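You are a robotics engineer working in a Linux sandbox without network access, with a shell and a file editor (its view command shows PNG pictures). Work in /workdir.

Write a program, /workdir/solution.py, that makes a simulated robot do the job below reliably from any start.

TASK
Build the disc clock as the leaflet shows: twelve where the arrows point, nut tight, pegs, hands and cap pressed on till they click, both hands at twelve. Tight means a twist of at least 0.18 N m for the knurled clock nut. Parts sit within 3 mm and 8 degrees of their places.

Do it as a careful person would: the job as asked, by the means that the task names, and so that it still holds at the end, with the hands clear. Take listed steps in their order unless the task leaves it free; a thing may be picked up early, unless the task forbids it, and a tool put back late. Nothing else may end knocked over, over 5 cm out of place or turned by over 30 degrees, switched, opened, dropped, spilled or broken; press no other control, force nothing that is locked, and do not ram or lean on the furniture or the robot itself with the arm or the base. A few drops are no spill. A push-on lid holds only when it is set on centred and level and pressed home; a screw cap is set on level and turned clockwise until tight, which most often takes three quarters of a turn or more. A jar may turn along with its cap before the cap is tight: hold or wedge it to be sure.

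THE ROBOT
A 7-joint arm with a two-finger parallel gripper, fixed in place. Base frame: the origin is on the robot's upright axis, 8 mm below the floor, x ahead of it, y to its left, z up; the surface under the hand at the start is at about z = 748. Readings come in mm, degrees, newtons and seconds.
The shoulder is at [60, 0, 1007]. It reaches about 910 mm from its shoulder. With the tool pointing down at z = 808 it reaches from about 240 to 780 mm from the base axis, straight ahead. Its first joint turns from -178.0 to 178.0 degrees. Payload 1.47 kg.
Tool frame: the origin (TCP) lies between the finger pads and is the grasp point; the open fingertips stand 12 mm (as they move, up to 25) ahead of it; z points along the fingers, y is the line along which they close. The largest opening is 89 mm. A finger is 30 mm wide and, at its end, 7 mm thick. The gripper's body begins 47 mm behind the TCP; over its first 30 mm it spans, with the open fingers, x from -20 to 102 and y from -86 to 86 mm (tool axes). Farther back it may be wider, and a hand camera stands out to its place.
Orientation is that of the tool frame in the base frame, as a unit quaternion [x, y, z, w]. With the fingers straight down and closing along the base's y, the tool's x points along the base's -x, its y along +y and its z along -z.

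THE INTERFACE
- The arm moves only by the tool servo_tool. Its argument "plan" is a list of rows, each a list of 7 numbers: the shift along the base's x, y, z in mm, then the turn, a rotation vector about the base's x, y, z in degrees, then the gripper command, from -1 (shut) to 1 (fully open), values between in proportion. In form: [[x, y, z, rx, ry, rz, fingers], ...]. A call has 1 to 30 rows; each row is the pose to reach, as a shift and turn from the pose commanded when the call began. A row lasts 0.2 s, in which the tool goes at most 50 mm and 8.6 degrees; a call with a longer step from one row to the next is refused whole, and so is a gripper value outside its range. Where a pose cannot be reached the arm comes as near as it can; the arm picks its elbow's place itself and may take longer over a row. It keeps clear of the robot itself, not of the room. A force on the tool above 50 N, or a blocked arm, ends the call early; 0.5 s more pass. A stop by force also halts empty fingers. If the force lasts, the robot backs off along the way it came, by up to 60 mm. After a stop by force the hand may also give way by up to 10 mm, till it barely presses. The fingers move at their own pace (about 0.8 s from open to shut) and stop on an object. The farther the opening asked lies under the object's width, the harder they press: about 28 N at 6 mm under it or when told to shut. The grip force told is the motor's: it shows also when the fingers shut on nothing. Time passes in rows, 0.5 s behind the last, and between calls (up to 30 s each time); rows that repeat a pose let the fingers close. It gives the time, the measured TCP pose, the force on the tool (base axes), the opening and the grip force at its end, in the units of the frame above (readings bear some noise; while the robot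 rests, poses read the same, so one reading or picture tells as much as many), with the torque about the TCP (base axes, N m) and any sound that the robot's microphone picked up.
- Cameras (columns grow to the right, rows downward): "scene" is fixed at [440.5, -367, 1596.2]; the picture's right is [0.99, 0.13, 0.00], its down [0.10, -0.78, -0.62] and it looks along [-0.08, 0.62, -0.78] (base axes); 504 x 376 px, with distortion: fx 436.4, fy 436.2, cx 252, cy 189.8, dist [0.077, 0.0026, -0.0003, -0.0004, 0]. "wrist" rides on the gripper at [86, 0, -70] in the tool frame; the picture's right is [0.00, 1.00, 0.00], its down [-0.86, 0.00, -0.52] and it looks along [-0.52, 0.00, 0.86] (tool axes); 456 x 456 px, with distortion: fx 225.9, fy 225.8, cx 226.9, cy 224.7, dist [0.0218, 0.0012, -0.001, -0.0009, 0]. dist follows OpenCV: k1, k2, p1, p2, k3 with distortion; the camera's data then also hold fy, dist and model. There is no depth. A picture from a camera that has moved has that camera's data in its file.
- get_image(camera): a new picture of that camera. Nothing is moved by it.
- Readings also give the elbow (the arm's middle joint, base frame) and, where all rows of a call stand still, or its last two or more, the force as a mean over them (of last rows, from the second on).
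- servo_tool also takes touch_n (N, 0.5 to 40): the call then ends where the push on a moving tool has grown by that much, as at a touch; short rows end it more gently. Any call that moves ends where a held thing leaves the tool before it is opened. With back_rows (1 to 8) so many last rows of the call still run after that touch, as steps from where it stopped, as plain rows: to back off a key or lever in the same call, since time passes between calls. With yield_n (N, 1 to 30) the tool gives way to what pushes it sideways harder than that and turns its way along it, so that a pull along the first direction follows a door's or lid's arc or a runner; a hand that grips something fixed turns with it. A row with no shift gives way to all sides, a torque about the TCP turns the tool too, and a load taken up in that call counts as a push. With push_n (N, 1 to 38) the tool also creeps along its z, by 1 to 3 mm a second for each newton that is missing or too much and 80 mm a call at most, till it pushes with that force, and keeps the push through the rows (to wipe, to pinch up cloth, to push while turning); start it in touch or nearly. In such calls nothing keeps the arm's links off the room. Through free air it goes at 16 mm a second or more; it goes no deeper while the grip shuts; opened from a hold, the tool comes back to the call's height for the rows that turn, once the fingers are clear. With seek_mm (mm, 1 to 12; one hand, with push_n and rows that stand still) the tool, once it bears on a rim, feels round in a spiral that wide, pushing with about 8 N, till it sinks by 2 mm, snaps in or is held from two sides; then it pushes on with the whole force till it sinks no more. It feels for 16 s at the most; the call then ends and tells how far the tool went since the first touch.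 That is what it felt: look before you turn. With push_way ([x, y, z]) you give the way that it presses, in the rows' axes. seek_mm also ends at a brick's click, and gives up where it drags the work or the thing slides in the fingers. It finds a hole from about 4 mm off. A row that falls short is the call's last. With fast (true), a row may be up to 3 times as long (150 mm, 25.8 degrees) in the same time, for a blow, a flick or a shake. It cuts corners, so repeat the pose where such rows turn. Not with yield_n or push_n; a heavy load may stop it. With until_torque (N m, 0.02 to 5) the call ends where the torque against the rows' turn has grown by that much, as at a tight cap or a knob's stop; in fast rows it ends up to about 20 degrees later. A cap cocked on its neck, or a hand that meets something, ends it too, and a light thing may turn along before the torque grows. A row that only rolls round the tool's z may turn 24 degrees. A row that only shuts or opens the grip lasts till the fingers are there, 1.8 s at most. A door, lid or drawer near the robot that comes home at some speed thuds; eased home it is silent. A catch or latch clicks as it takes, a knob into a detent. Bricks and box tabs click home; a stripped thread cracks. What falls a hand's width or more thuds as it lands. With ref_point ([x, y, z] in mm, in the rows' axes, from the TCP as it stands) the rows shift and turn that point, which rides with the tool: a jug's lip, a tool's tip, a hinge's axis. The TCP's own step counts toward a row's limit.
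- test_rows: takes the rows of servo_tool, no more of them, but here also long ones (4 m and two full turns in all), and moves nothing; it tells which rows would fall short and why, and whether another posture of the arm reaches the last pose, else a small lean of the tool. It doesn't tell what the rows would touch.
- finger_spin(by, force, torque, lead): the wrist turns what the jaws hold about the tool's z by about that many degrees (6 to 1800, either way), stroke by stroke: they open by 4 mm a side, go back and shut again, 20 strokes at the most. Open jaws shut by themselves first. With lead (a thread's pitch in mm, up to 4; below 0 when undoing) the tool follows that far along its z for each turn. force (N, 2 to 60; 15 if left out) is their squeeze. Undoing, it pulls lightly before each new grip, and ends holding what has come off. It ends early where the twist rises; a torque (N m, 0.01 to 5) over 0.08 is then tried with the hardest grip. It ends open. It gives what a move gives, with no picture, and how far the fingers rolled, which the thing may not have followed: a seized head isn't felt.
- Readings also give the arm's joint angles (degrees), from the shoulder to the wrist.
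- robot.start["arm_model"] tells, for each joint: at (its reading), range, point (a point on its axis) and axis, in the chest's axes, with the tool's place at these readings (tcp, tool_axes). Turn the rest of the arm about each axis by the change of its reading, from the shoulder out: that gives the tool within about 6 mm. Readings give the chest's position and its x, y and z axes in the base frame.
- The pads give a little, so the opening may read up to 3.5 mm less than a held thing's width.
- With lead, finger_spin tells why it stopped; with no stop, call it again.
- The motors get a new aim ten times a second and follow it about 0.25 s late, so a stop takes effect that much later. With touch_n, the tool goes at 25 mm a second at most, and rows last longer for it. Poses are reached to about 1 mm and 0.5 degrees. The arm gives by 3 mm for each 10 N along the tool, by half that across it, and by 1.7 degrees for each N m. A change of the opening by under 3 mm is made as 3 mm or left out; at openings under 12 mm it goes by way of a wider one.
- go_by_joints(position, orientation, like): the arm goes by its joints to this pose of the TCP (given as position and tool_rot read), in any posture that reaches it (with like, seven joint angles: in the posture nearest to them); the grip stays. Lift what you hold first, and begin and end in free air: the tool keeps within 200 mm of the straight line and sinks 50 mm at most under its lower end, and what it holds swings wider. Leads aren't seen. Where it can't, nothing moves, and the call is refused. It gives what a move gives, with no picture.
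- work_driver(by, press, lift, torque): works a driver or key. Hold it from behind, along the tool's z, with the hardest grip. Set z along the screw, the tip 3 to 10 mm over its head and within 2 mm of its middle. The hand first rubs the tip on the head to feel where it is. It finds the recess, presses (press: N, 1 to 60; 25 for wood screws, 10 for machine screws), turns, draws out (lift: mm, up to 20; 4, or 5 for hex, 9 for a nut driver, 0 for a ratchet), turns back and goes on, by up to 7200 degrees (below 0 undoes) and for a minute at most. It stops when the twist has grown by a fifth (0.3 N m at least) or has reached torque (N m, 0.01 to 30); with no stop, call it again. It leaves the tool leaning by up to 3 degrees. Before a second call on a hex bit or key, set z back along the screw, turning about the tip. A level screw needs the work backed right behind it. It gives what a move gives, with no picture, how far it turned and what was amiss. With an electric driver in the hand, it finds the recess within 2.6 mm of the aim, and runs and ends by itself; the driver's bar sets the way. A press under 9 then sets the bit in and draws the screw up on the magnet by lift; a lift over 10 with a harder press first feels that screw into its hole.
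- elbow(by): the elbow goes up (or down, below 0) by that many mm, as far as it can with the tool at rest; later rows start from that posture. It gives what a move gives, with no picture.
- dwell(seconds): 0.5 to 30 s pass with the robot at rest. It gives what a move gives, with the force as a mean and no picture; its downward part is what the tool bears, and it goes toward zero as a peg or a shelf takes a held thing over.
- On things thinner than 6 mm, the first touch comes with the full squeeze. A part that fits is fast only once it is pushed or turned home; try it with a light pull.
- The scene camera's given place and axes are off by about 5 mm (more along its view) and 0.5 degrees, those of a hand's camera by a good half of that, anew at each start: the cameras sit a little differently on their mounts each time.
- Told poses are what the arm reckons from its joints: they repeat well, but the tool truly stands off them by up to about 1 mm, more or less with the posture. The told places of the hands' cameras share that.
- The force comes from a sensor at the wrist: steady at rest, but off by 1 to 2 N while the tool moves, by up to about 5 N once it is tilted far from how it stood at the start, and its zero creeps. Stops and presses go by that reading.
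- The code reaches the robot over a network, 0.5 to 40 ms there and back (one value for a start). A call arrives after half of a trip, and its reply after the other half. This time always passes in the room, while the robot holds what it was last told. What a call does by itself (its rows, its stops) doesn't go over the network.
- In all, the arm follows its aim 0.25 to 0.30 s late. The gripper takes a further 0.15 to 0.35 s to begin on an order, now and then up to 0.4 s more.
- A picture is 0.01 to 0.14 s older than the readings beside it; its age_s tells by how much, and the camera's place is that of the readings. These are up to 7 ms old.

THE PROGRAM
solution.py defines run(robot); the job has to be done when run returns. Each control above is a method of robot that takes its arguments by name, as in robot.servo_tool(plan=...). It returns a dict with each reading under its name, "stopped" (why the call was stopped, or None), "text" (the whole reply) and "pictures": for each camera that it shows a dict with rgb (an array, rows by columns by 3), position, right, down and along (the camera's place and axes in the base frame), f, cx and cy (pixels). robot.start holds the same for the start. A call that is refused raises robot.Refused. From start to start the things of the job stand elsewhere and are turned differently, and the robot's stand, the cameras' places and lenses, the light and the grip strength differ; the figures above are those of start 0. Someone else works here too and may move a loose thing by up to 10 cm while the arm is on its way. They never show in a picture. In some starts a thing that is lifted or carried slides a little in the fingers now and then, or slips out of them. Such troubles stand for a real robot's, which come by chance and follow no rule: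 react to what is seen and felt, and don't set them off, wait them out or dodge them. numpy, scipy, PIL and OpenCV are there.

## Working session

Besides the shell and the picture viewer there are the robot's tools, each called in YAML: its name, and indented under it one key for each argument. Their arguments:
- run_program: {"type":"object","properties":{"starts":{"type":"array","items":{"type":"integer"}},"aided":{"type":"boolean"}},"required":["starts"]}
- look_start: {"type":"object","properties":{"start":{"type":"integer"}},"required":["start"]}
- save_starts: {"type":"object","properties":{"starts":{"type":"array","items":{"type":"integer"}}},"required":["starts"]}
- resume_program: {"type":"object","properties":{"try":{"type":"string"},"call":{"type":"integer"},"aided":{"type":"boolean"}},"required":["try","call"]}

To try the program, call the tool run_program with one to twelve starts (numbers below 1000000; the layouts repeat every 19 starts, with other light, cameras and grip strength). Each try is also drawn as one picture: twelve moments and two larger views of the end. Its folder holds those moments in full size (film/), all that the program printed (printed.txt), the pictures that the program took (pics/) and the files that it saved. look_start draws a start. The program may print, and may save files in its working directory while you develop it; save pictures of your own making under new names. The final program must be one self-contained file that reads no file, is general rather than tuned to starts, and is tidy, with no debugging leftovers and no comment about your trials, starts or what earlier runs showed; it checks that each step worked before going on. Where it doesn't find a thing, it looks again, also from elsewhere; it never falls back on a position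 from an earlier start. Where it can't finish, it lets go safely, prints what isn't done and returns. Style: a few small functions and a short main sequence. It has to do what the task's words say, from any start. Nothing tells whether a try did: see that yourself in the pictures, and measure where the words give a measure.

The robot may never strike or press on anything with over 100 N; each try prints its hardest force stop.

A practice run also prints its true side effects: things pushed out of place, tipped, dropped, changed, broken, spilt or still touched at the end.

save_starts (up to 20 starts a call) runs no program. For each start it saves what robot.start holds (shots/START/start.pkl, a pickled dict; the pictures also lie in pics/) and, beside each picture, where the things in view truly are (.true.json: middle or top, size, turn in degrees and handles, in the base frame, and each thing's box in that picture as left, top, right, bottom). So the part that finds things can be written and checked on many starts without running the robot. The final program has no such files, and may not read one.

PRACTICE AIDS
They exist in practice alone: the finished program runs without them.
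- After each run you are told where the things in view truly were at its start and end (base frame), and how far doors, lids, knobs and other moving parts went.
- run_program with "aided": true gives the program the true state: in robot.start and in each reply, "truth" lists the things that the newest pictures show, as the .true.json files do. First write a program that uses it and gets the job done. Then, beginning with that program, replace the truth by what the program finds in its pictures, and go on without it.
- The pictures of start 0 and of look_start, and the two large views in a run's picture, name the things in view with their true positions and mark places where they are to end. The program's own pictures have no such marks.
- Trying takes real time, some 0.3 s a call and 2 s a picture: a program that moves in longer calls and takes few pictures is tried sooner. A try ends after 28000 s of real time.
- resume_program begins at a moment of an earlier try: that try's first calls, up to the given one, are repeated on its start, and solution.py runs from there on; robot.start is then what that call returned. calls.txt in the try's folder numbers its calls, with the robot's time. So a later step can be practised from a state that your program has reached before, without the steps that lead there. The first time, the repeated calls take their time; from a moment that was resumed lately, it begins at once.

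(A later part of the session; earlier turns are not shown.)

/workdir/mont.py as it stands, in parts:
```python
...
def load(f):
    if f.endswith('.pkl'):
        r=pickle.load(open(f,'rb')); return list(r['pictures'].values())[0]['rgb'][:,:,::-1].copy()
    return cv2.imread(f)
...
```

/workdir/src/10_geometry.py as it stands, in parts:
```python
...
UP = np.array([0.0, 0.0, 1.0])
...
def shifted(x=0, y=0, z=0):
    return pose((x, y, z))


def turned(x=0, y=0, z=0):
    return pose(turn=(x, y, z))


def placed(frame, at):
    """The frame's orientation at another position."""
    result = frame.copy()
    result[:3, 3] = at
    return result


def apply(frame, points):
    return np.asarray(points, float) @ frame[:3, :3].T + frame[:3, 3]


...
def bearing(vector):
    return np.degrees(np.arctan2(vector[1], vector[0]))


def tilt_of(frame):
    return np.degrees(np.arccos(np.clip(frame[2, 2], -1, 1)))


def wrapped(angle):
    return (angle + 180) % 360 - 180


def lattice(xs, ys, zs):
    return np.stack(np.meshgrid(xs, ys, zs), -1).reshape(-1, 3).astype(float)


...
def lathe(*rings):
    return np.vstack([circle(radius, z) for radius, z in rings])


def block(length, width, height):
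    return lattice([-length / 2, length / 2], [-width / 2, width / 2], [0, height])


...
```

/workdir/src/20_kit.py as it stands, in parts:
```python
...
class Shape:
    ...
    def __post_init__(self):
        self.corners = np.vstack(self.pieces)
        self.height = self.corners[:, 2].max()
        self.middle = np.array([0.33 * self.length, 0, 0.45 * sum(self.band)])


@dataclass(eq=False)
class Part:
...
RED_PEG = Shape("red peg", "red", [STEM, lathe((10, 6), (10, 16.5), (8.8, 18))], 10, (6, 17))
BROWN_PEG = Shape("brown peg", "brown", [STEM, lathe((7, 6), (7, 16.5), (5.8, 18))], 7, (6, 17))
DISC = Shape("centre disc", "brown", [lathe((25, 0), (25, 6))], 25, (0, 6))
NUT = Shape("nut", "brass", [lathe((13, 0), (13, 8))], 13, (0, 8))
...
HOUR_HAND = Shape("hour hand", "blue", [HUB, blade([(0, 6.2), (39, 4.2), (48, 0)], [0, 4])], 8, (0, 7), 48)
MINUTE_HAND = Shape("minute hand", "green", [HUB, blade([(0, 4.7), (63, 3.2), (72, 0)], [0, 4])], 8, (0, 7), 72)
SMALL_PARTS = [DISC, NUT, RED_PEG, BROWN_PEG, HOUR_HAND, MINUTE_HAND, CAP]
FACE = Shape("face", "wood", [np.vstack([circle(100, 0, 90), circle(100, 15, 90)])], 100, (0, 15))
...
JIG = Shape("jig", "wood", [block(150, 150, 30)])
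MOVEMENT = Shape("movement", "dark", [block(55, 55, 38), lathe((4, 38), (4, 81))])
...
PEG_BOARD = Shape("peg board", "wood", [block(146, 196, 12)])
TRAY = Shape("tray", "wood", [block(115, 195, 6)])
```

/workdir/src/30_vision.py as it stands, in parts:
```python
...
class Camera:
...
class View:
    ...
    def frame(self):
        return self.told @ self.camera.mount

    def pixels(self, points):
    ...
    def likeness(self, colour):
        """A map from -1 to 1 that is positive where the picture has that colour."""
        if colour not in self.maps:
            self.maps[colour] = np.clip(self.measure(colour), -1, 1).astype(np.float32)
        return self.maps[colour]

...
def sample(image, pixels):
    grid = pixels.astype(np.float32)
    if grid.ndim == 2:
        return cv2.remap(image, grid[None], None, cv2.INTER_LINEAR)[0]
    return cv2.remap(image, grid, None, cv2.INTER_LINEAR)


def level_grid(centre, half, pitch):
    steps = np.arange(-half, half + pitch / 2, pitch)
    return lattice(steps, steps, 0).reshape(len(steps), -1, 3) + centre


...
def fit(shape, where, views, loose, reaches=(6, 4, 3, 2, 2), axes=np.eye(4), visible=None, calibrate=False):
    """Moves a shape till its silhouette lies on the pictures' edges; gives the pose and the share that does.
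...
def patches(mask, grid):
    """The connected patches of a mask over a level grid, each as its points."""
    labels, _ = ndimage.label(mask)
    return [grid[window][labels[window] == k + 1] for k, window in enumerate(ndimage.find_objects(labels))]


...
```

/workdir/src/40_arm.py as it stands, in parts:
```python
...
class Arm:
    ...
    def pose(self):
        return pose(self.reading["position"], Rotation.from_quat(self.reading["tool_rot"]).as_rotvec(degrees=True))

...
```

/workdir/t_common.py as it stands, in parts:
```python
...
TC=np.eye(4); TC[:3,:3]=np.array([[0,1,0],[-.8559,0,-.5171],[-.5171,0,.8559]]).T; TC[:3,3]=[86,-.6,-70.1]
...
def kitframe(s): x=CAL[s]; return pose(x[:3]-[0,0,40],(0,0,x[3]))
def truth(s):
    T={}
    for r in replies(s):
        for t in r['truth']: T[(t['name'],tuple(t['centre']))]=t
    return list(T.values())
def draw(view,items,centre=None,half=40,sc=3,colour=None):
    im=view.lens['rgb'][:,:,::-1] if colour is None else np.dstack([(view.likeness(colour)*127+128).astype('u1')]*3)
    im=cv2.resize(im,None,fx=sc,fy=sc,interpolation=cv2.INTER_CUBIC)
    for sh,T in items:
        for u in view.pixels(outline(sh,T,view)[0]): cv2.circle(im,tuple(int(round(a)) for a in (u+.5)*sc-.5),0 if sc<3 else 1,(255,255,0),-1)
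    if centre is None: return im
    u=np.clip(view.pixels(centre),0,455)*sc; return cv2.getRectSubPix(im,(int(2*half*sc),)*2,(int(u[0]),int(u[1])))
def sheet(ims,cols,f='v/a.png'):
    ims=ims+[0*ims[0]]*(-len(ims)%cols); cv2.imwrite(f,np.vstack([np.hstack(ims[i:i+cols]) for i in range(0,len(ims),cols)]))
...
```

```bash
cd /workdir; cat > src/35_finding.py <<'E'
class Relief:
    """How high things stand over each square millimetre of the table."""

    def __init__(self, things, centre):
        self.origin = centre[:2] - 1000
        self.heights = np.full((2000, 2000), centre[2], np.float32)
        pieces = [apply(thing.pose, piece) for thing in things for piece in thing.shape.pieces]
        for piece in sorted(pieces, key=lambda corners: corners[:, 2].max()):
            hull = cv2.convexHull(np.rint(piece[:, :2] - self.origin).astype(np.int32))
            cv2.fillConvexPoly(self.heights, hull, piece[:, 2].max())

    def under(self, points):
        cells = np.clip(np.rint(points[..., :2] - self.origin).astype(int), 0, len(self.heights) - 1)
        return self.heights[cells[..., 1], cells[..., 0]]

    def gap(self, points):
        return (points[..., 2] - self.under(points)).min()

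    def in_sight(self, points, eye):
        rays = (eye - points) / (eye - points)[..., 2:]
        return np.all([points[..., 2] + rise > self.under(points + rise * rays) for rise in (3, 6, 10, 20, 35)], 0)


def attitudes(shape, heading):
    """The ways in which a part may have come to rest."""
    if shape.length:
        return [turned(z=heading + flip) @ turned(x=roll) for flip in (0, 180) for roll in (0, 45, -45)]
    tilt = 35 if shape in (DISC, NUT) else 90
    tipped = [turned(z=yaw) @ turned(y=tilt) for yaw in range(0, 360, 45)]
    return [turned()] + tipped + [turned(y=180)] * (tilt == 90)


def recognise(shape, middle, heading, views, relief):
    """The pose of a part that lies about there, and how well it matches the pictures."""
    def refined(attitude, middle, loose, reaches):
        guess = placed(attitude, middle) @ pose(-shape.middle)
        return fit(shape, guess, views, loose, reaches, visible=relief.in_sight)

    fits = [refined(attitude, middle, [9, 9, 6, 15, 15, 15], (12, 8, 5, 3, 2)) for attitude in attitudes(shape, heading)]
    for where, _ in sorted(fits, key=lambda result: -result[1])[:3]:
        middle, hinge = apply(where, shape.middle), np.cross(UP, where[:3, 2]) + 1e-9
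        squared = turned(*hinge / norm(hinge) * (90 * round(tilt_of(where) / 90) - tilt_of(where))) @ where
        square, match = refined(squared, middle, [4, 4, 4, 0, 0, 20], (4, 3, 2, 2))
        fits += [refined(where, middle, [4, 4, 4, 20, 20, 20], (4, 3, 2, 2)), (square, match + 0.04)]
    return max(fits, key=lambda result: result[1])


def find_parts(views, relief, centre, half):
    """The small parts that the pictures show round a place, each with how well it matches."""
    grid = level_grid(centre, half, 1)
    grid[..., 2] = relief.under(grid) + 8
    sights = [(view, view.pixels(grid), relief.in_sight(grid, eye) * (100 / norm(grid - eye, axis=2)) ** 6)
              for view in views for eye in [view.frame[:3, 3]]]
    for colour in dict.fromkeys(shape.colour for shape in SMALL_PARTS):
        votes = sum(sample(view.likeness(colour) * view.open, pixels) * weight for view, pixels, weight in sights)
        for patch in patches(ndimage.binary_opening(votes > 0, iterations=2), grid):
            spread, axes = np.linalg.eigh(np.cov(patch[:, :2].T))
            fits = [(shape, *recognise(shape, patch.mean(0), bearing(axes[:, 1]), views, relief))
                    for shape in SMALL_PARTS if shape.colour == colour
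                    and 0.5 < 4 * np.sqrt(spread[1]) / (2 * shape.radius + shape.length) < 2.2]
            if fits:
                shape, where, match = max(fits, key=lambda result: result[2])
                yield Part(shape, where), match


E
cat >> t_common.py <<'E'
NM={'small brown peg':BROWN_PEG,'large red peg':RED_PEG}
def shape_of(t): return NM.get(t['name']) or [s for s in SMALL_PARTS+[FACE] if s.name in t['name']][0]
def world(s):
    mount,wood,face,res=pickle.load(open(f'data/sv{s}.pk','rb')); cam=Camera(mount,wood)
    fx=[Part(JIG,res['jig']),Part(MOVEMENT,res['jig']),Part(PEG_BOARD,res['peg board']),Part(TRAY,res['tray'])]
    return cam,face,fx,Relief(fx,res['jig'][:3,3])
def describe(s,part,m):
    K=inv(kitframe(s)); c=apply(part.pose,(part.shape.corners.min(0)+part.shape.corners.max(0))/2)
    T=[t for t in truth(s) if norm(t['centre']-c)<15]
    o=f'{part.shape.name} {np.round(apply(K,c)).astype(int)} t{tilt_of(part.pose):.0f} m{m:.2f}'
    return o,(T[0] if T else None),c
E
cat > t_find.py <<'E'
exec(open('t_common.py').read())
for s in map(int,sys.argv[1:]):
    t0=time.time(); cam,face,fx,rel=world(s); V=views(cam,s,'zone'); o=[]; seen=[]; ms=[]
    for part,m in find_parts(V,rel,fx[2].pose[:3,3],330):
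        d,t,c=describe(s,part,m)
        if t is None or shape_of(t) is not part.shape: o.append('EXTRA '+d)
        else:
            seen.append(t); ms.append(m)
            if abs(t['tilt']-tilt_of(part.pose))>10 or norm(c-t['centre'])>3: o.append(f"BAD {d} true t{t['tilt']} e{norm(c-t['centre']):.1f}")
    for t in truth(s):
        if not any(np.allclose(t['centre'],u['centre']) for u in seen) and 'face' not in t['name']: o.append(f"MISSED {t['name']} {apply(inv(kitframe(s)),t['centre']).round()}")
    print(s,f'{time.time()-t0:.0f}s min {min(ms):.2f}','; '.join(o))
E
python t_find.py 1 2 3 4 5 6 7 8 9 > /tmp/a & python t_find.py 10 11 12 13 14 15 16 17 18 19 >/tmp/b; wait; cat /tmp/a /tmp/b
```

```text
1 9s min 0.70 EXTRA centre disc [ 834 -119   -3] t29 m0.49; EXTRA centre disc [ 768 -129   -5] t32 m0.56; EXTRA brown peg [246 265 -23] t0 m0.04; EXTRA brown peg [244 191   9] t0 m0.25; EXTRA brown peg [228 175   8] t0 m0.18; EXTRA nut [ 827 -124    5] t0 m0.60; EXTRA cap [495  64  10] t0 m0.84; BAD red peg [664   1  14] t180 m0.94 true t0 e5.5; BAD red peg [524 -25  19] t180 m0.95 true t0 e5.0; BAD red peg [474 -24  19] t180 m0.95 true t0 e5.1; BAD hour hand [526  79  19] t25 m0.84 true t0 e1.8; EXTRA minute hand [572  91  18] t0 m0.84
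2 11s min 0.65 EXTRA centre disc [ 832 -120   14] t36 m0.77; EXTRA centre disc [ 763 -131    4] t47 m0.37; EXTRA nut [ 821 -124   11] t15 m0.84; EXTRA cap [488 103  11] t0 m0.90; BAD red peg [576 -25  20] t180 m0.97 true t0 e4.9; BAD hour hand [527  79  19] t25 m0.83 true t0 e1.5; EXTRA minute hand [573  91  18] t0 m0.86
3 14s min 0.73 EXTRA centre disc [ 838 -120    9] t62 m0.58; EXTRA centre disc [ 768 -125   -2] t31 m0.52; BAD brown peg [476 -72  20] t180 m0.73 true t0 e5.0; EXTRA brown peg [423 238  11] t125 m0.83; EXTRA brown peg [423 241   7] t60 m0.81; EXTRA cap [ 868 -127    9] t90 m0.63; EXTRA nut [ 822 -120   13] t0 m0.65; EXTRA cap [764  20   7] t90 m0.39; EXTRA cap [484  76  12] t83 m0.82; EXTRA red peg [ 867 -123   10] t90 m0.78; BAD red peg [525 -22  20] t180 m0.97 true t0 e5.1; BAD hour hand [528  93  18] t25 m0.83 true t0 e1.4; EXTRA minute hand [572  94  18] t0 m0.85
4 9s min 0.71 EXTRA centre disc [ 761 -124   18] t56 m0.58; BAD brown peg [ 635 -120    9] t78 m0.82 true t90 e1.8; BAD brown peg [ 475 -125   20] t174 m0.77 true t0 e5.5; BAD brown peg [475 -75  19] t180 m0.73 true t0 e5.2; EXTRA cap [488 109  11] t0 m0.84; BAD hour hand [529  93  18] t19 m0.84 true t0 e0.9; EXTRA minute hand [572  91  18] t0 m0.80
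5 11s min 0.74 EXTRA centre disc [ 845 -138    3] t88 m0.70; EXTRA centre disc [ 765 -128   -1] t32 m0.48; EXTRA nut [ 869 -123    8] t32 m0.52; EXTRA nut [ 827 -123    6] t0 m0.57; EXTRA cap [485  87  10] t0 m0.86; EXTRA red peg [ 865 -126   10] t90 m0.63; BAD red peg [475 -24  19] t180 m0.97 true t0 e4.5; BAD hour hand [529  82  18] t25 m0.83 true t0 e1.4; EXTRA minute hand [572  92  17] t0 m0.81
6 10s min 0.69 EXTRA centre disc [ 836 -128   12] t79 m0.66; EXTRA centre disc [ 765 -131    1] t29 m0.47; BAD brown peg [475 -76  20] t180 m0.72 true t0 e5.6; EXTRA nut [ 870 -128   11] t0 m0.95; EXTRA nut [ 828 -126    5] t0 m0.59; EXTRA cap [491  61  11] t0 m0.81; EXTRA red peg [ 867 -130   10] t6 m0.85; BAD red peg [509  16  15] t180 m0.88 true t0 e5.2; BAD red peg [373  16  15] t180 m0.92 true t0 e5.1; EXTRA minute hand [572  90  18] t0 m0.85
7 6s min 0.62 EXTRA centre disc [ 833 -123   17] t68 m0.49; EXTRA brown peg [ 882 -114    9] t90 m0.72; EXTRA centre disc [ 768 -126    1] t31 m0.42; BAD brown peg [ 525 -124   15] t13 m0.70 true t0 e1.1; BAD brown peg [476 -74  19] t180 m0.62 true t0 e4.2; BAD brown peg [426 -75  19] t165 m0.71 true t0 e4.1; EXTRA brown peg [357 250 -16] t0 m0.04; EXTRA nut [ 870 -124    9] t36 m0.52; EXTRA nut [ 830 -123    4] t0 m0.63; EXTRA cap [861  25   9] t90 m0.56; EXTRA cap [493  99   8] t180 m0.83; EXTRA red peg [ 866 -126   11] t87 m0.73; EXTRA red peg [352 266 -77] t0 m0.04; EXTRA red peg [289 229 -69] t0 m0.04; BAD hour hand [527  80  19] t24 m0.82 true t0 e1.8; EXTRA minute hand [572  92  18] t0 m0.81
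8 7s min 0.78 EXTRA centre disc [ 854 -131    4] t63 m0.62; EXTRA centre disc [ 759 -123   11] t31 m0.39; BAD brown peg [475 -77  20] t180 m0.78 true t0 e4.9; EXTRA nut [ 868 -128    9] t27 m0.58; EXTRA nut [ 838 -128    2] t62 m0.46; EXTRA cap [858  20  12] t118 m0.50; EXTRA cap [477  66  11] t90 m0.74; EXTRA red peg [ 891 -132  -21] t90 m0.04; BAD red peg [530   8  15] t180 m0.87 true t0 e5.6; BAD red peg [350 -42  15] t180 m0.96 true t0 e5.4; EXTRA minute hand [573  89  19] t0 m0.82
9 5s min 0.71 EXTRA centre disc [ 838 -120   10] t74 m0.86; EXTRA centre disc [ 767 -125   -4] t27 m0.50; EXTRA nut [ 822 -117   13] t51 m0.47; EXTRA cap [857  28  10] t108 m0.79; EXTRA cap [771  21   9] t90 m0.35; BAD red peg [525 -21  19] t180 m0.90 true t0 e5.6; BAD red peg [475 -21  19] t180 m0.92 true t0 e5.4; BAD hour hand [526  83  18] t29 m0.78 true t0 e1.0; EXTRA minute hand [570  95  17] t0 m0.83; MISSED long green minute hand [570.  95.  17.]
10 8s min 0.70 EXTRA centre disc [ 768 -130    5] t54 m0.69; BAD brown peg [ 649 -161    9] t75 m0.82 true t90 e1.9; BAD brown peg [525 -75  20] t180 m0.84 true t0 e5.3; BAD brown peg [475 -75  19] t180 m0.70 true t0 e4.5; EXTRA brown peg [339 242   7] t90 m0.17; EXTRA brown peg [322 213  20] t90 m0.40; EXTRA brown peg [312 249  11] t103 m0.41; EXTRA brown peg [276 257   7] t109 m0.48; EXTRA cap [471  65  11] t0 m0.83; BAD red peg [525 -26  20] t180 m0.96 true t0 e4.9; BAD red peg [469  13  14] t180 m0.92 true t0 e4.9; BAD red peg [425 -25  20] t180 m0.93 true t0 e4.8; BAD hour hand [539 102  10] t22 m0.84 true t0 e1.3; EXTRA minute hand [572  90  18] t18 m0.76
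11 7s min 0.76 EXTRA centre disc [ 768 -121    5] t51 m0.77; EXTRA brown peg [301 273 -18] t90 m0.04; EXTRA cap [495  61   9] t176 m0.73; BAD red peg [575 -23  20] t180 m0.95 true t0 e4.6; BAD red peg [ 281 -117   14] t180 m0.96 true t0 e4.3; EXTRA minute hand [572  93  17] t0 m0.82
12 6s min 0.77 EXTRA centre disc [ 835 -119    7] t22 m0.69; EXTRA centre disc [ 759 -122    9] t35 m0.38; EXTRA nut [ 830 -126    2] t44 m0.90; EXTRA cap [487  78  10] t5 m0.84; BAD red peg [666  92  13] t180 m0.97 true t0 e3.3; BAD red peg [525 -25  18] t180 m0.88 true t0 e4.2; BAD red peg [366  47  12] t180 m0.95 true t0 e3.3; BAD hour hand [527  78  17] t24 m0.85 true t0 e1.6; EXTRA minute hand [573  90  17] t0 m0.86
13 15s min 0.78 EXTRA centre disc [ 835 -116   15] t68 m0.67; EXTRA centre disc [ 769 -121   -1] t36 m0.46; EXTRA nut [ 871 -117   10] t18 m0.76; EXTRA nut [ 821 -117   15] t0 m0.62; EXTRA cap [860  32  11] t122 m0.47; EXTRA cap [766  23   8] t90 m0.36; EXTRA cap [488  71  10] t0 m0.83; EXTRA red peg [ 869 -119   10] t10 m0.90; BAD red peg [360 -90  14] t180 m0.97 true t0 e5.3; BAD hour hand [539 105  10] t18 m0.83 true t0 e1.4; EXTRA minute hand [572  97  17] t0 m0.88
14 9s min 0.67 EXTRA centre disc [ 833 -126   14] t90 m0.78; EXTRA centre disc [ 758 -127    7] t38 m0.37; BAD brown peg [475 -74  19] t180 m0.72 true t0 e4.4; EXTRA nut [ 824 -124   10] t50 m0.51; EXTRA cap [857  24  11] t55 m0.65; EXTRA cap [486  69   7] t180 m0.88; EXTRA cap [254   1  44] t103 m0.57; EXTRA minute hand [572  92  17] t0 m0.78
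15 11s min 0.61 EXTRA centre disc [ 835 -125   15] t90 m0.92; EXTRA centre disc [ 770 -129   -8] t34 m0.57; BAD brown peg [475 -75  20] t180 m0.78 true t0 e4.8; EXTRA brown peg [255 208 -18] t90 m0.04; EXTRA brown peg [262 224   8] t90 m0.29; EXTRA nut [ 824 -124   11] t50 m0.60; EXTRA cap [491  64  10] t0 m0.80; BAD red peg [455  12  14] t180 m0.90 true t0 e5.1; EXTRA minute hand [572  91  18] t0 m0.81
16 9s min 0.67 EXTRA centre disc [ 838 -139   13] t82 m0.72; EXTRA centre disc [ 762 -132    2] t34 m0.42; BAD brown peg [474 -77  20] t180 m0.73 true t0 e4.4; EXTRA nut [ 826 -128    6] t0 m0.55; EXTRA cap [858  20  11] t72 m0.59; EXTRA cap [763  13   7] t90 m0.36; EXTRA cap [772  30   9] t90 m0.27; EXTRA cap [491  78   8] t180 m0.86; BAD red peg [483  19  14] t180 m0.96 true t0 e4.5; BAD red peg [365 -21  14] t180 m0.97 true t0 e5.0; BAD hour hand [527  77  18] t26 m0.82 true t0 e1.1; EXTRA minute hand [572  89  17] t0 m0.84
17 7s min 0.79 EXTRA centre disc [ 843 -123    5] t39 m0.98; EXTRA centre disc [ 758 -128    7] t38 m0.39; BAD brown peg [ 636 -155   11] t72 m0.85 true t90 e4.6; BAD brown peg [475 -75  20] t180 m0.79 true t0 e5.7; EXTRA brown peg [455 236 -16] t0 m0.04; EXTRA nut [ 829 -126    3] t0 m0.82; EXTRA cap [487  65  11] t0 m0.83; BAD red peg [630 -77  14] t180 m1.00 true t0 e5.0; BAD red peg [537   8  15] t180 m0.86 true t0 e5.2; EXTRA minute hand [572  90  18] t0 m0.84
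18 6s min 0.63 EXTRA centre disc [ 846 -130   11] t82 m0.57; EXTRA centre disc [ 761 -124   10] t33 m0.42; BAD brown peg [476 -76  19] t180 m0.63 true t0 e3.8; EXTRA brown peg [492 229  13] t90 m0.44; EXTRA brown peg [355 229  10] t64 m0.49; EXTRA nut [ 869 -128   10] t28 m0.71; EXTRA nut [ 830 -128    4] t0 m0.60; EXTRA cap [495  85   7] t180 m0.88; EXTRA red peg [ 869 -131   10] t60 m0.63; BAD red peg [503  11  14] t180 m0.82 true t0 e5.1; EXTRA red peg [397 228  11] t90 m0.48; EXTRA minute hand [574  89  18] t0 m0.82
19 7s min 0.71 EXTRA centre disc [ 853 -127    5] t77 m0.77; EXTRA centre disc [ 768 -128   -4] t30 m0.52; EXTRA nut [ 868 -125   10] t28 m0.72; EXTRA nut [ 830 -124    3] t0 m0.61; EXTRA cap [860  23   9] t90 m0.42; EXTRA cap [496 116   9] t180 m0.91; EXTRA red peg [ 866 -127   11] t87 m0.71; BAD hour hand [527  79  19] t24 m0.82 true t0 e1.7; EXTRA minute hand [569  92  18] t0 m0.87
```

```bash
cd /workdir; cat > t1.py <<'E'
exec(open('t_common.py').read())
print({t['name']:t['size'] for t in truth(9)})
ims=[]
for s in (1,10,6):
    cam,face,fx,rel=world(s); V=views(cam,s,'tray')+views(cam,s,'close')
    t=[t for t in truth(s) if 'hour' in t['name']][0]
    g=pose(t['centre'],(0,0,t['yaw']+90))@shifted(-20,0,-3.5)
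    T,m=fit(HOUR_HAND,g,V,[4,4,4,0,0,20]) if s!=6 else recognise(HOUR_HAND,np.array(t['centre']),t['yaw']+90,V,rel)
    T2,m2=fit(HOUR_HAND,T,V,[4,4,4,20,20,20]); print(m,m2,tilt_of(T2),(inv(g)@T)[:3,3])
    ims+=[draw(v,[(HOUR_HAND,T)],np.array(t['centre']),55,4) for v in V]
sheet(ims,4)
E
python t1.py
```

```text
{'clock face': [200.0, 200.0, 15.0], 'brown centre disc': [50.0, 50.0, 6.0], 'small brown peg': [14.0, 14.0, 18.0], 'large red peg': [20.0, 20.0, 18.0], 'knurled clock nut': [26.0, 26.0, 8.0], 'short blue hour hand': [16.0, 56.0, 7.0], 'long green minute hand': [16.0, 78.0, 7.0], 'brass spindle cap': [13.0, 13.0, 10.0]}
0.5968727849858089 0.7275978903395383 19.61733754743989 [-0.93  0.09  0.27]
0.7982735018992964 0.7995881262646543 2.9626265796491227 [-0.27  0.67  1.07]
0.8177576155146742 0.8140530694648137 41.063432127403736 [0.49 2.02 1.62]
```

View /workdir/v/a.png

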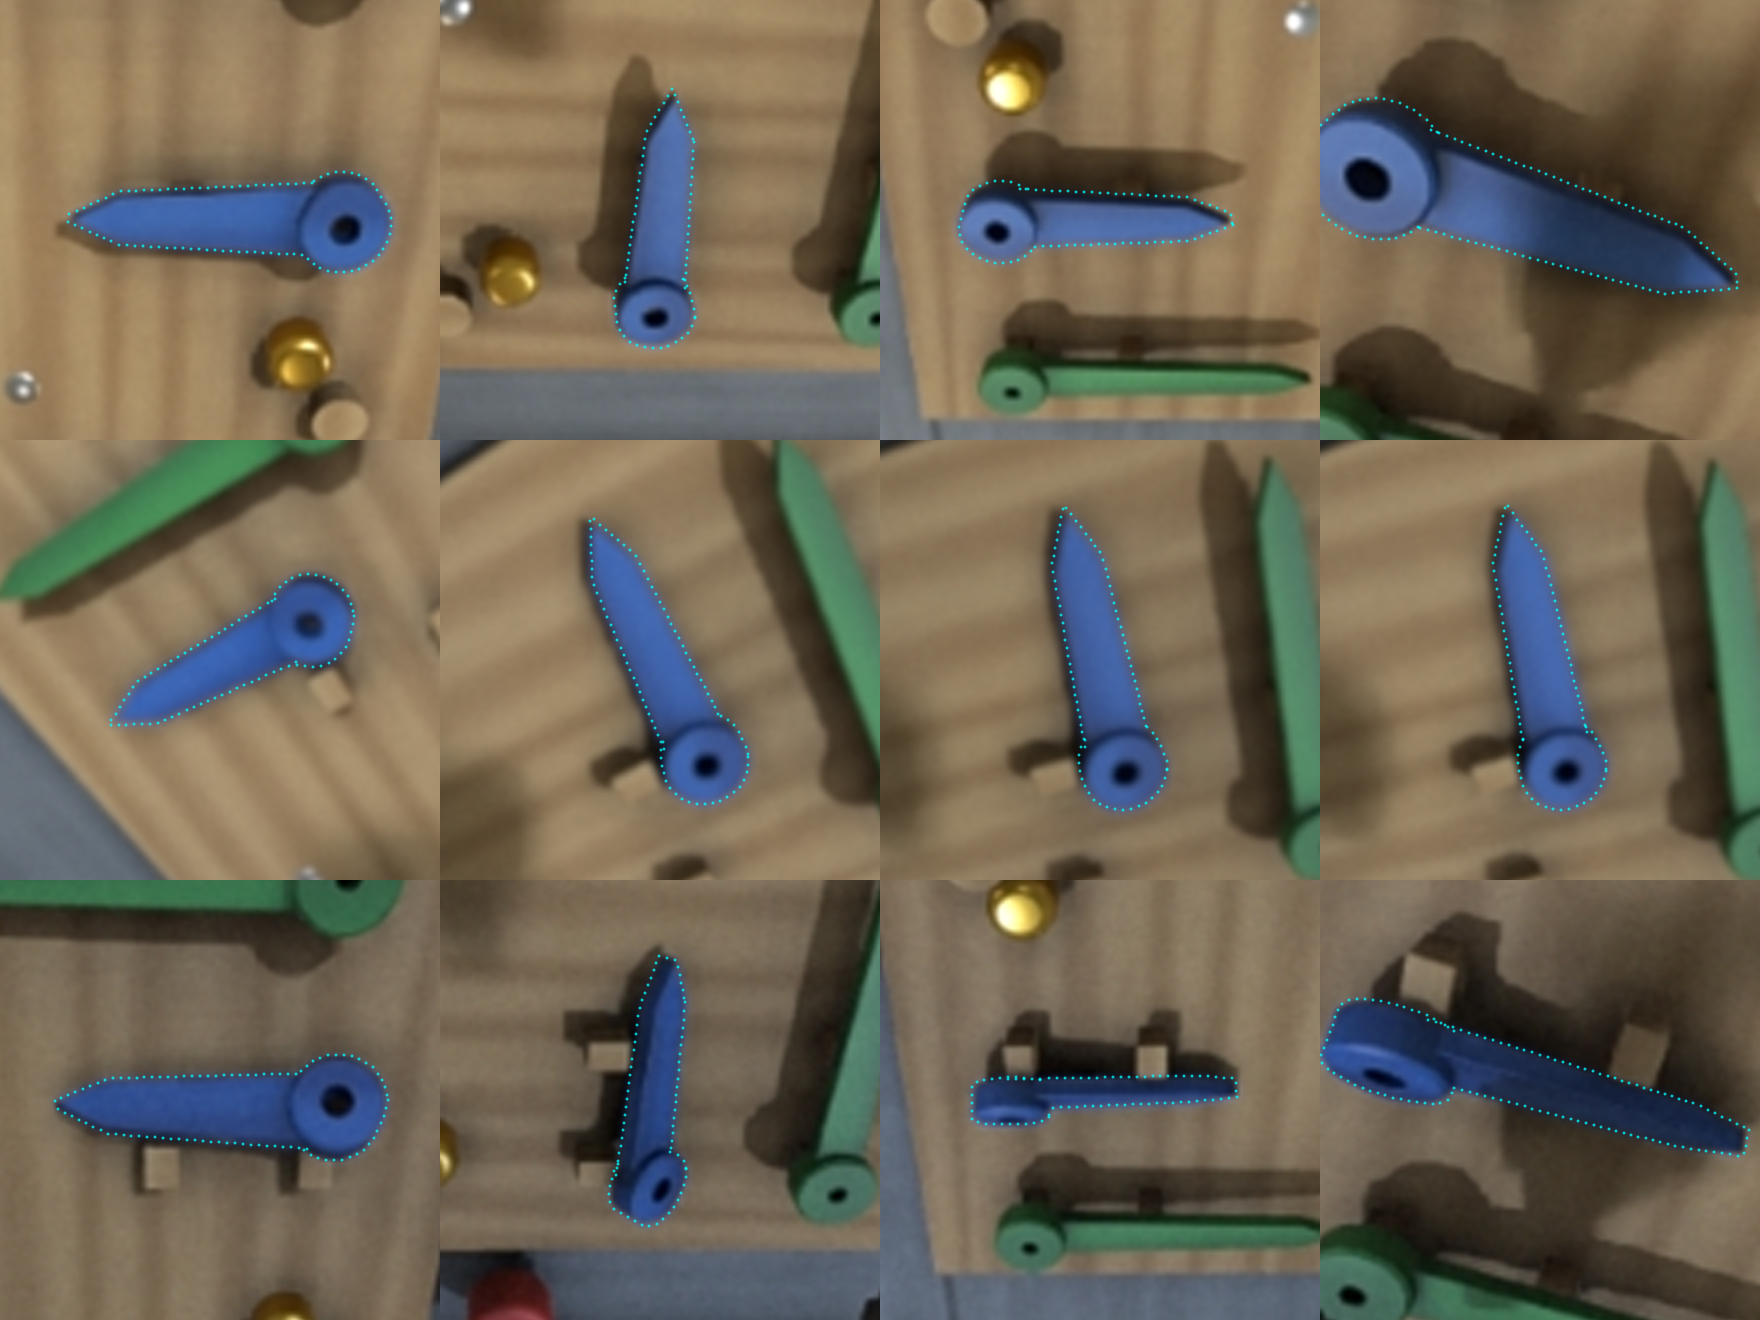

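```bash
cd /workdir; cat > t1.py <<'E'
exec(open('t_common.py').read())
ims=[]
for s,xy in ((3,(484,76)),(8,(477,66)),(7,(493,99)),(14,(486,69)),(18,(495,85)),(19,(496,116)),(11,(495,61)),(16,(491,78))):
    cam,face,fx,rel=world(s); V=views(cam,s,'tray')+views(cam,s,'close')
    ims+=[draw(v,[],apply(kitframe(s),[*xy,11]),22,5) for v in V]
sheet(ims,8)
E
python t1.py
```

```text
(no output)
```

View /workdir/v/a.png

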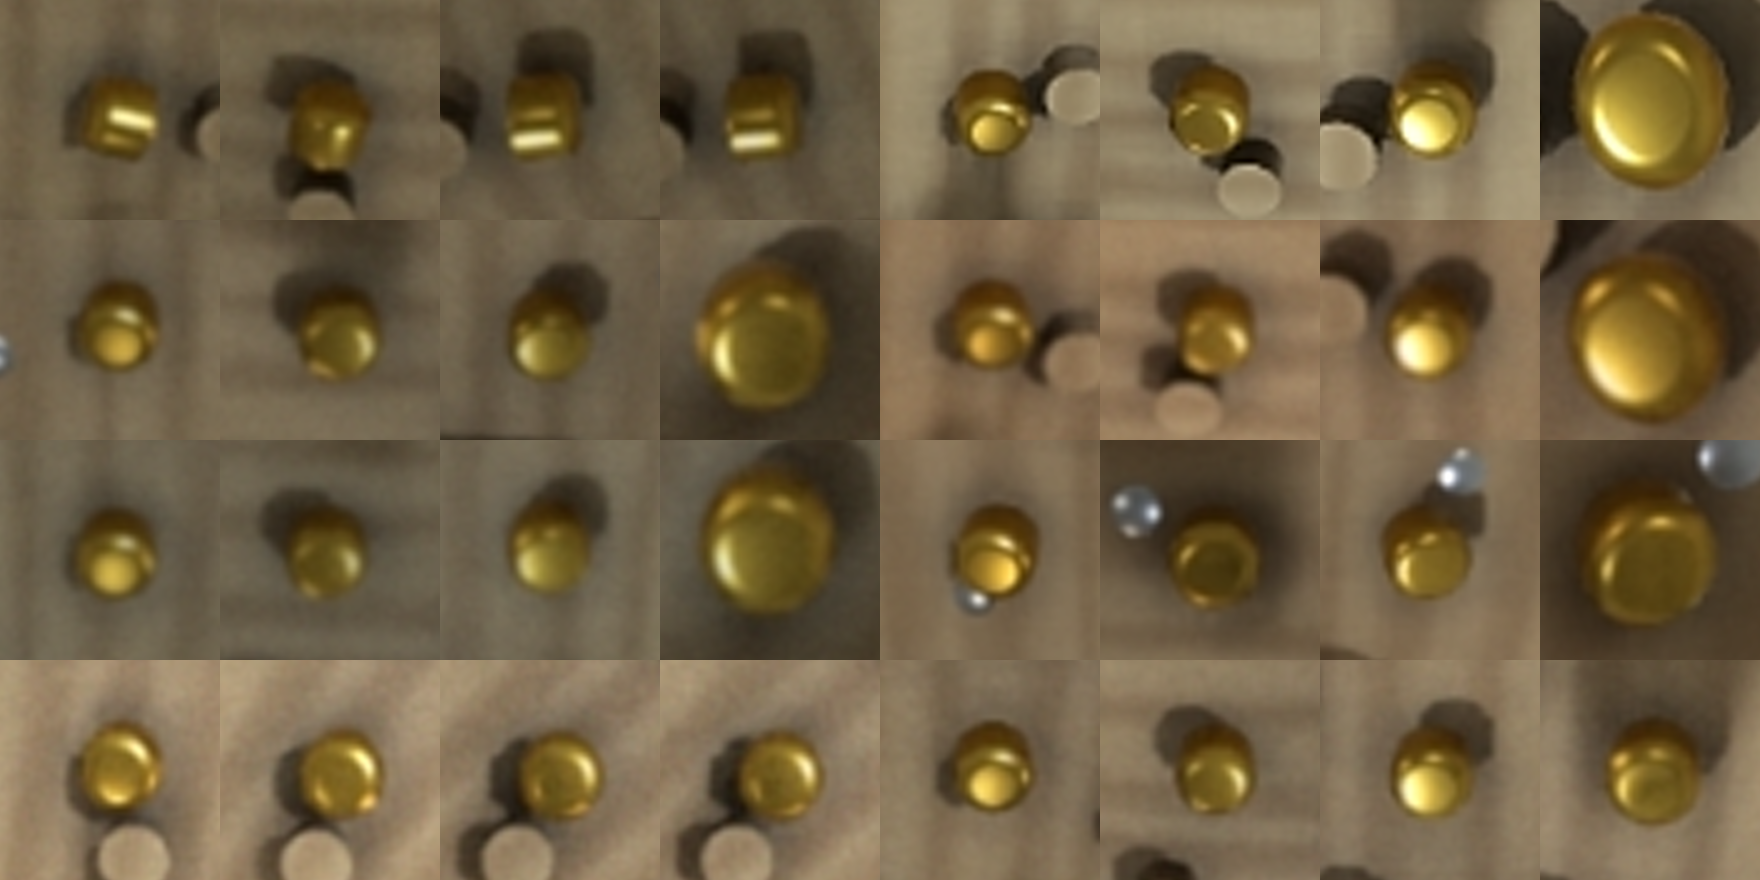

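```bash
cd /workdir; python - <<'E'
import re
s=open('src/20_kit.py').read()
s=s.replace("(63, 3.2), (72, 0)], [0, 4])], 8, (0, 7), 72)","(62, 3.2), (70, 0)], [0, 4])], 8, (0, 7), 70)")
s=s.replace("""        self.middle = np.array([0.33 * self.length, 0, 0.45 * sum(self.band)])
""","""        self.middle = np.array([0.33 * self.length, 0, 0.45 * sum(self.band)])
        self.points = np.vstack(np.linspace(self.corners, self.middle, 4, endpoint=False))
""")
s=s.replace('''TRAY = Shape("tray", "wood", [block(115, 195, 6)])
''','''TRAY = Shape("tray", "wood", [block(115, 195, 6)]
             + [lathe((radius, 6), (radius, 14)) + [x, y, 0] for x, y, radius in ((27, 65, 14), (-36, 65, 9), (-36, 18, 6))]
             + [block(6, 8, 14) + place for place in lattice([-4, -30.5], [-26, -72], 0)])
''')
open('src/20_kit.py','w').write(s)
s=open('src/35_finding.py').read()
a=s.index('def recognise'); b=s.index('def find_parts')
s=s[:a]+'''def plausibility(shape, where, relief):
    """Favours a pose that rests on something, and that stands or lies square."""
    points, tilt = apply(where, shape.points), tilt_of(where)
    supports = np.unique(relief.under(points))
    if tilt < 1:
        supports = np.r_[supports, supports - shape.band[0]]
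    return 0.05 * (abs(wrapped(4 * tilt)) < 4) + 0.03 * (tilt < 1) - 0.03 * abs(points[:, 2].min() - supports).min()


def recognise(shape, middle, heading, views, relief):
    """The pose of a part that lies about there, and how well it matches the pictures."""
    def refined(where, loose, reaches=(4, 3, 2, 2)):
        where, match = fit(shape, where, views, loose, reaches, visible=relief.in_sight)
        return where, match + plausibility(shape, where, relief)

    fits = [refined(placed(attitude, middle) @ pose(-shape.middle), [9, 9, 6, 15, 15, 15], (12, 8, 5, 3, 2))
            for attitude in attitudes(shape, heading)]
    for where, _ in fits[:1] + sorted(fits[1:], key=lambda result: -result[1])[:4]:
        hinge = np.cross(UP, where[:3, 2]) + 1e-9
        square = turned(*hinge / norm(hinge) * -wrapped(4 * tilt_of(where)) / 4) @ where
        fits.append(refined(placed(square, apply(where, shape.middle)) @ pose(-shape.middle), [4, 4, 4, 0, 0, 20]))
        fits.append(refined(where, [4, 4, 4, 20, 20, 20]))
    return max(fits, key=lambda result: result[1])


'''+s[b:]
open('src/35_finding.py','w').write(s)
s=open('t_common.py').read()
s=s.replace("    fx=[Part(JIG","    if res['tray'][:3,0]@res['jig'][:3,0]<0: res['tray']=res['tray']@turned(z=180)\n    fx=[Part(JIG")
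open('t_common.py','w').write(s)
s=open('t_find.py').read()
s=s.replace("        if t is None or","        k=apply(inv(kitframe(s)),c)\n        if k[0]>730 or k[1]>170: continue\n        if t is None or")
open('t_find.py','w').write(s)
E
cat > t_close.py <<'E'
exec(open('t_common.py').read())
for s in map(int,sys.argv[1:]):
    t0=time.time(); cam,face,fx,rel=world(s); P=views(cam,s,'peg'); o=[]; TR=views(cam,s,'tray')
    sets=[]
    for k in range(0,len(P),2):
        V=P[k:k+2]; T=V[0].told@inv(TC); c=apply(T,np.array([86,0,-70])+175*np.array([-.53,0,.848])); sets.append((V,c,25))
    sets.append(([TR[0],TR[2]],fx[3].pose[:3,3],110))
    for V,c,h in sets:
      for part,m in find_parts(V,rel,c,h):
        d,t,c=describe(s,part,m)
        if t is None or shape_of(t) is not part.shape: o.append(f'?{part.shape.name[:3]} t{tilt_of(part.pose):.0f} {m:.2f}')
        else: o.append(('BAD' if abs(t['tilt']-tilt_of(part.pose))>8 or norm(c-t['centre'])>2.5 else '')+f"{part.shape.name[:3]} t{tilt_of(part.pose):.0f}/{t['tilt']} e{norm(c-t['centre']):.1f} {m:.2f}")
    print(s,'; '.join(o))
E
(python t_find.py `seq 1 9`;python t_close.py `seq 1 9`) > /tmp/a & (python t_find.py `seq 10 19`;python t_close.py `seq 10 19`) >/tmp/b; wait; cat /tmp/a /tmp/b | sed 's/EXTRA \(cap\|minute hand\) [^;]*t0 m0.[7-9].//g'
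```

```text
1 7s min 0.71 ; 
2 7s min 0.61 ; 
3 8s min 0.74 EXTRA cap [483  75  12] t91 m0.80; 
4 6s min 0.71 ; 
5 7s min 0.75 ; 
6 8s min 0.71 ; 
7 8s min 0.64 ; 
8 8s min 0.79 ; 
9 9s min 0.71 ; MISSED long green minute hand [570.  95.  17.]
1 bro t90/90 e1.3 0.92; bro t90/90 e1.3 0.92; bro t90/90 e1.3 0.89; cen t0/0 e1.3 0.82; ?cap t0 0.73; BADnut t16/28 e2.2 0.65; red t0/0 e1.2 0.95; red t0/0 e1.5 0.92; BADhou t20/0 e1.5 0.78; ?min t0 0.88
2 bro t89/90 e0.8 0.84; bro t90/90 e0.9 0.88; bro t90/90 e0.4 0.88; cen t0/0 e0.6 0.71; ?cap t0 0.84; nut t42/38 e0.7 0.73; red t0/0 e0.8 0.99; red t0/0 e0.7 0.94; red t0/0 e0.5 1.00; hou t0/0 e0.9 0.80; ?min t0 0.93
3 cen t0/0 e0.5 0.78; ?cap t90 0.71; nut t0/0 e1.6 0.73; red t0/0 e1.6 0.95; red t0/0 e0.6 0.97; red t89/90 e0.1 0.91; BADhou t19/0 e1.4 0.76; ?min t0 0.89
4 cen t1/0 e0.3 0.84; ?cap t0 0.79; nut t0/0 e1.2 0.81; red t0/0 e0.5 0.98; red t0/0 e0.5 0.98; hou t0/0 e0.6 0.77; ?min t0 0.84
5 bro t91/90 e0.4 0.88; bro t90/90 e0.4 0.88; bro t90/90 e0.3 0.83; cen t0/0 e1.1 0.74; nut t0/0 e1.6 0.70; ?cap t0 0.76; red t0/0 e1.0 1.00; red t0/0 e0.7 0.99; red t0/0 e0.6 0.85; BADhou t18/0 e1.2 0.78; ?min t0 0.90
6 bro t89/90 e0.4 0.93; bro t90/90 e0.5 0.94; bro t90/90 e1.3 0.88; cen t0/0 e0.7 0.78; ?cap t0 0.80; BADnut t15/0 e1.0 0.64; red t0/0 e0.7 0.98; red t0/0 e0.6 0.94; hou t39/38 e1.3 0.76; ?min t0 0.90
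7 bro t90/90 e0.6 0.87; bro t90/90 e1.7 0.88; BADred t90/144 e3.6 0.68; cen t0/0 e1.1 0.80; ?cap t0 0.78; BADnut t12/0 e1.8 0.66; BADred t25/144 e5.3 0.63; red t0/0 e0.8 0.81; red t0/0 e1.4 0.94; red t0/0 e1.3 0.80; BADhou t19/0 e1.8 0.76; ?min t0 0.88
8 bro t90/90 e0.4 0.93; bro t90/90 e0.4 0.92; bro t90/90 e0.8 0.89; cen t0/0 e0.8 0.88; ?cap t0 0.74; nut t0/0 e1.0 0.65; red t0/0 e0.7 0.93; red t0/0 e0.4 1.01; hou t40/38 e0.8 0.76; ?min t0 0.94
9 bro t90/90 e0.5 1.00; bro t90/90 e1.3 0.90; bro t90/90 e0.7 0.92; cen t0/0 e1.4 0.79; cap t0/0 e1.0 0.78; nut t0/0 e1.1 0.64; red t0/0 e1.6 1.00; red t0/0 e0.8 0.99; BADred t90/0 e3.9 0.96; BADhou t20/0 e0.9 0.77; ?min t0 0.91
10 7s min 0.73 BAD brown peg [ 649 -161    8] t79 m0.81 true t90 e1.5; ; 
11 6s min 0.75 ; 
12 7s min 0.78 ; 
13 8s min 0.79 ; 
14 7s min 0.67 ; EXTRA cap [254   1  44] t103 m0.53; BAD red peg [632  16   4] t0 m0.95 true t180 e4.9; 
15 8s min 0.62 ; 
16 7s min 0.66 ; 
17 7s min 0.79 BAD brown peg [ 636 -155   11] t116 m0.80 true t90 e4.5; ; 
18 8s min 0.63 ; 
19 8s min 0.74 ; 
10 red t0/0 e0.9 0.86; cen t0/0 e1.1 0.78; ?cap t0 0.77; nut t0/0 e0.6 0.78; red t0/0 e0.8 0.80; red t0/0 e0.7 0.91; red t0/0 e1.6 0.81; hou t1/0 e1.1 0.94; ?min t0 0.86
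11 red t0/0 e0.8 1.04; cen t1/0 e0.5 0.93; ?cap t0 0.67; BADnut t26/36 e5.7 0.77; red t0/0 e0.4 0.81; red t0/0 e1.7 0.82; BADhou t0/0 e3.0 0.76; ?min t22 0.76
12 bro t90/90 e1.0 0.91; bro t90/90 e0.7 0.81; bro t90/90 e0.9 0.94; cen t0/0 e1.0 0.72; ?cap t0 0.70; nut t2/0 e1.6 0.75; red t0/0 e1.3 1.01; red t1/0 e0.8 1.01; hou t0/0 e1.6 0.78; ?min t0 0.92
13 cen t1/0 e1.9 1.03; ?cap t4 0.86; nut t0/0 e1.3 0.84; BADred t174/0 e6.4 0.91; red t1/0 e2.4 0.94; BADred t180/0 e5.4 0.97; hou t0/0 e1.8 0.86; ?min t0 0.92
14 bro t90/90 e0.5 0.84; bro t89/90 e0.5 0.81; BADred t0/180 e5.3 0.95; cen t0/0 e0.7 0.75; ?cap t0 0.73; nut t0/0 e2.0 0.64; red t0/0 e0.7 1.00; red t0/0 e0.3 0.97; hou t37/38 e1.4 0.81; ?min t0 0.88
15 bro t90/90 e0.3 0.83; bro t90/90 e0.8 0.85; cen t0/0 e0.5 0.77; ?cap t0 0.73; BADnut t45/0 e1.4 0.67; red t0/0 e0.8 0.95; red t1/0 e0.7 0.81; BADred t97/0 e6.2 0.69; hou t58/54 e0.9 0.85; ?min t0 0.92
16 cen t1/0 e1.2 0.73; ?cap t0 0.73; BADnut t30/0 e2.6 0.66; red t0/0 e0.8 0.91; red t1/0 e0.5 0.86; BADhou t20/0 e1.0 0.75; ?min t0 0.93
17 bro t91/90 e1.0 0.94; bro t90/90 e1.2 0.92; bro t90/90 e1.2 0.95; cen t0/0 e0.5 0.75; ?cap t0 0.68; BADnut t32/0 e1.4 0.66; red t0/0 e0.9 0.82; red t0/0 e0.3 0.95; red t0/0 e1.8 0.97; hou t40/39 e1.1 0.82; ?min t0 0.91
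18 bro t90/90 e1.3 0.91; BADred t43/43 e3.2 0.72; BADred t90/90 e3.2 0.80; cen t0/0 e0.7 0.71; ?cap t0 0.75; BADnut t27/0 e2.4 0.71; red t47/43 e1.4 0.69; red t90/90 e1.0 0.79; red t0/0 e1.2 0.73; hou t49/46 e1.2 0.82; ?min t0 0.90
19 bro t90/90 e0.6 0.92; bro t89/90 e0.4 0.89; red t90/90 e0.8 0.91; cen t1/0 e0.2 0.76; BADnut t30/0 e2.1 0.65; ?cap t0 0.77; red t1/0 e0.6 1.02; red t91/90 e0.7 0.96; BADhou t17/0 e1.3 0.79; ?min t0 0.93
```

```bash
cd /workdir; cat > t1.py <<'E'
exec(open('t_common.py').read())
ims=[]
for s,name,pat,ks in ((15,'nut','tray',(0,2)),(17,'nut','tray',(0,2)),(1,'nut','tray',(0,2)),(7,144,'peg',(4,5)),(14,180,'peg',(4,5)),(18,43,'peg',(2,3)),(5,'hour','tray',(0,2)),(9,'disc','tray',(0,2))):
    cam,face,fx,rel=world(s); V=[views(cam,s,pat)[k] for k in ks]
    t=[t for t in truth(s) if (name in t['name'] if isinstance(name,str) else t['tilt']==name and 'red' in t['name'])][0]; sh=shape_of(t); c=np.array(t['centre'])
    T,m=recognise(sh,c,t['yaw']+90,V,rel)
    if t['tilt']==0: T,m=fit(sh,pose(T[:3,3],(0,0,bearing(T[:,0]))),V,[4,4,4,0,0,9])
    ims+=[draw(v,[(sh,T)],c,36,3,col) for v in V for col in (None,sh.colour)]
sheet(ims,8)
E
python t1.py
```

```text
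(no output)
```

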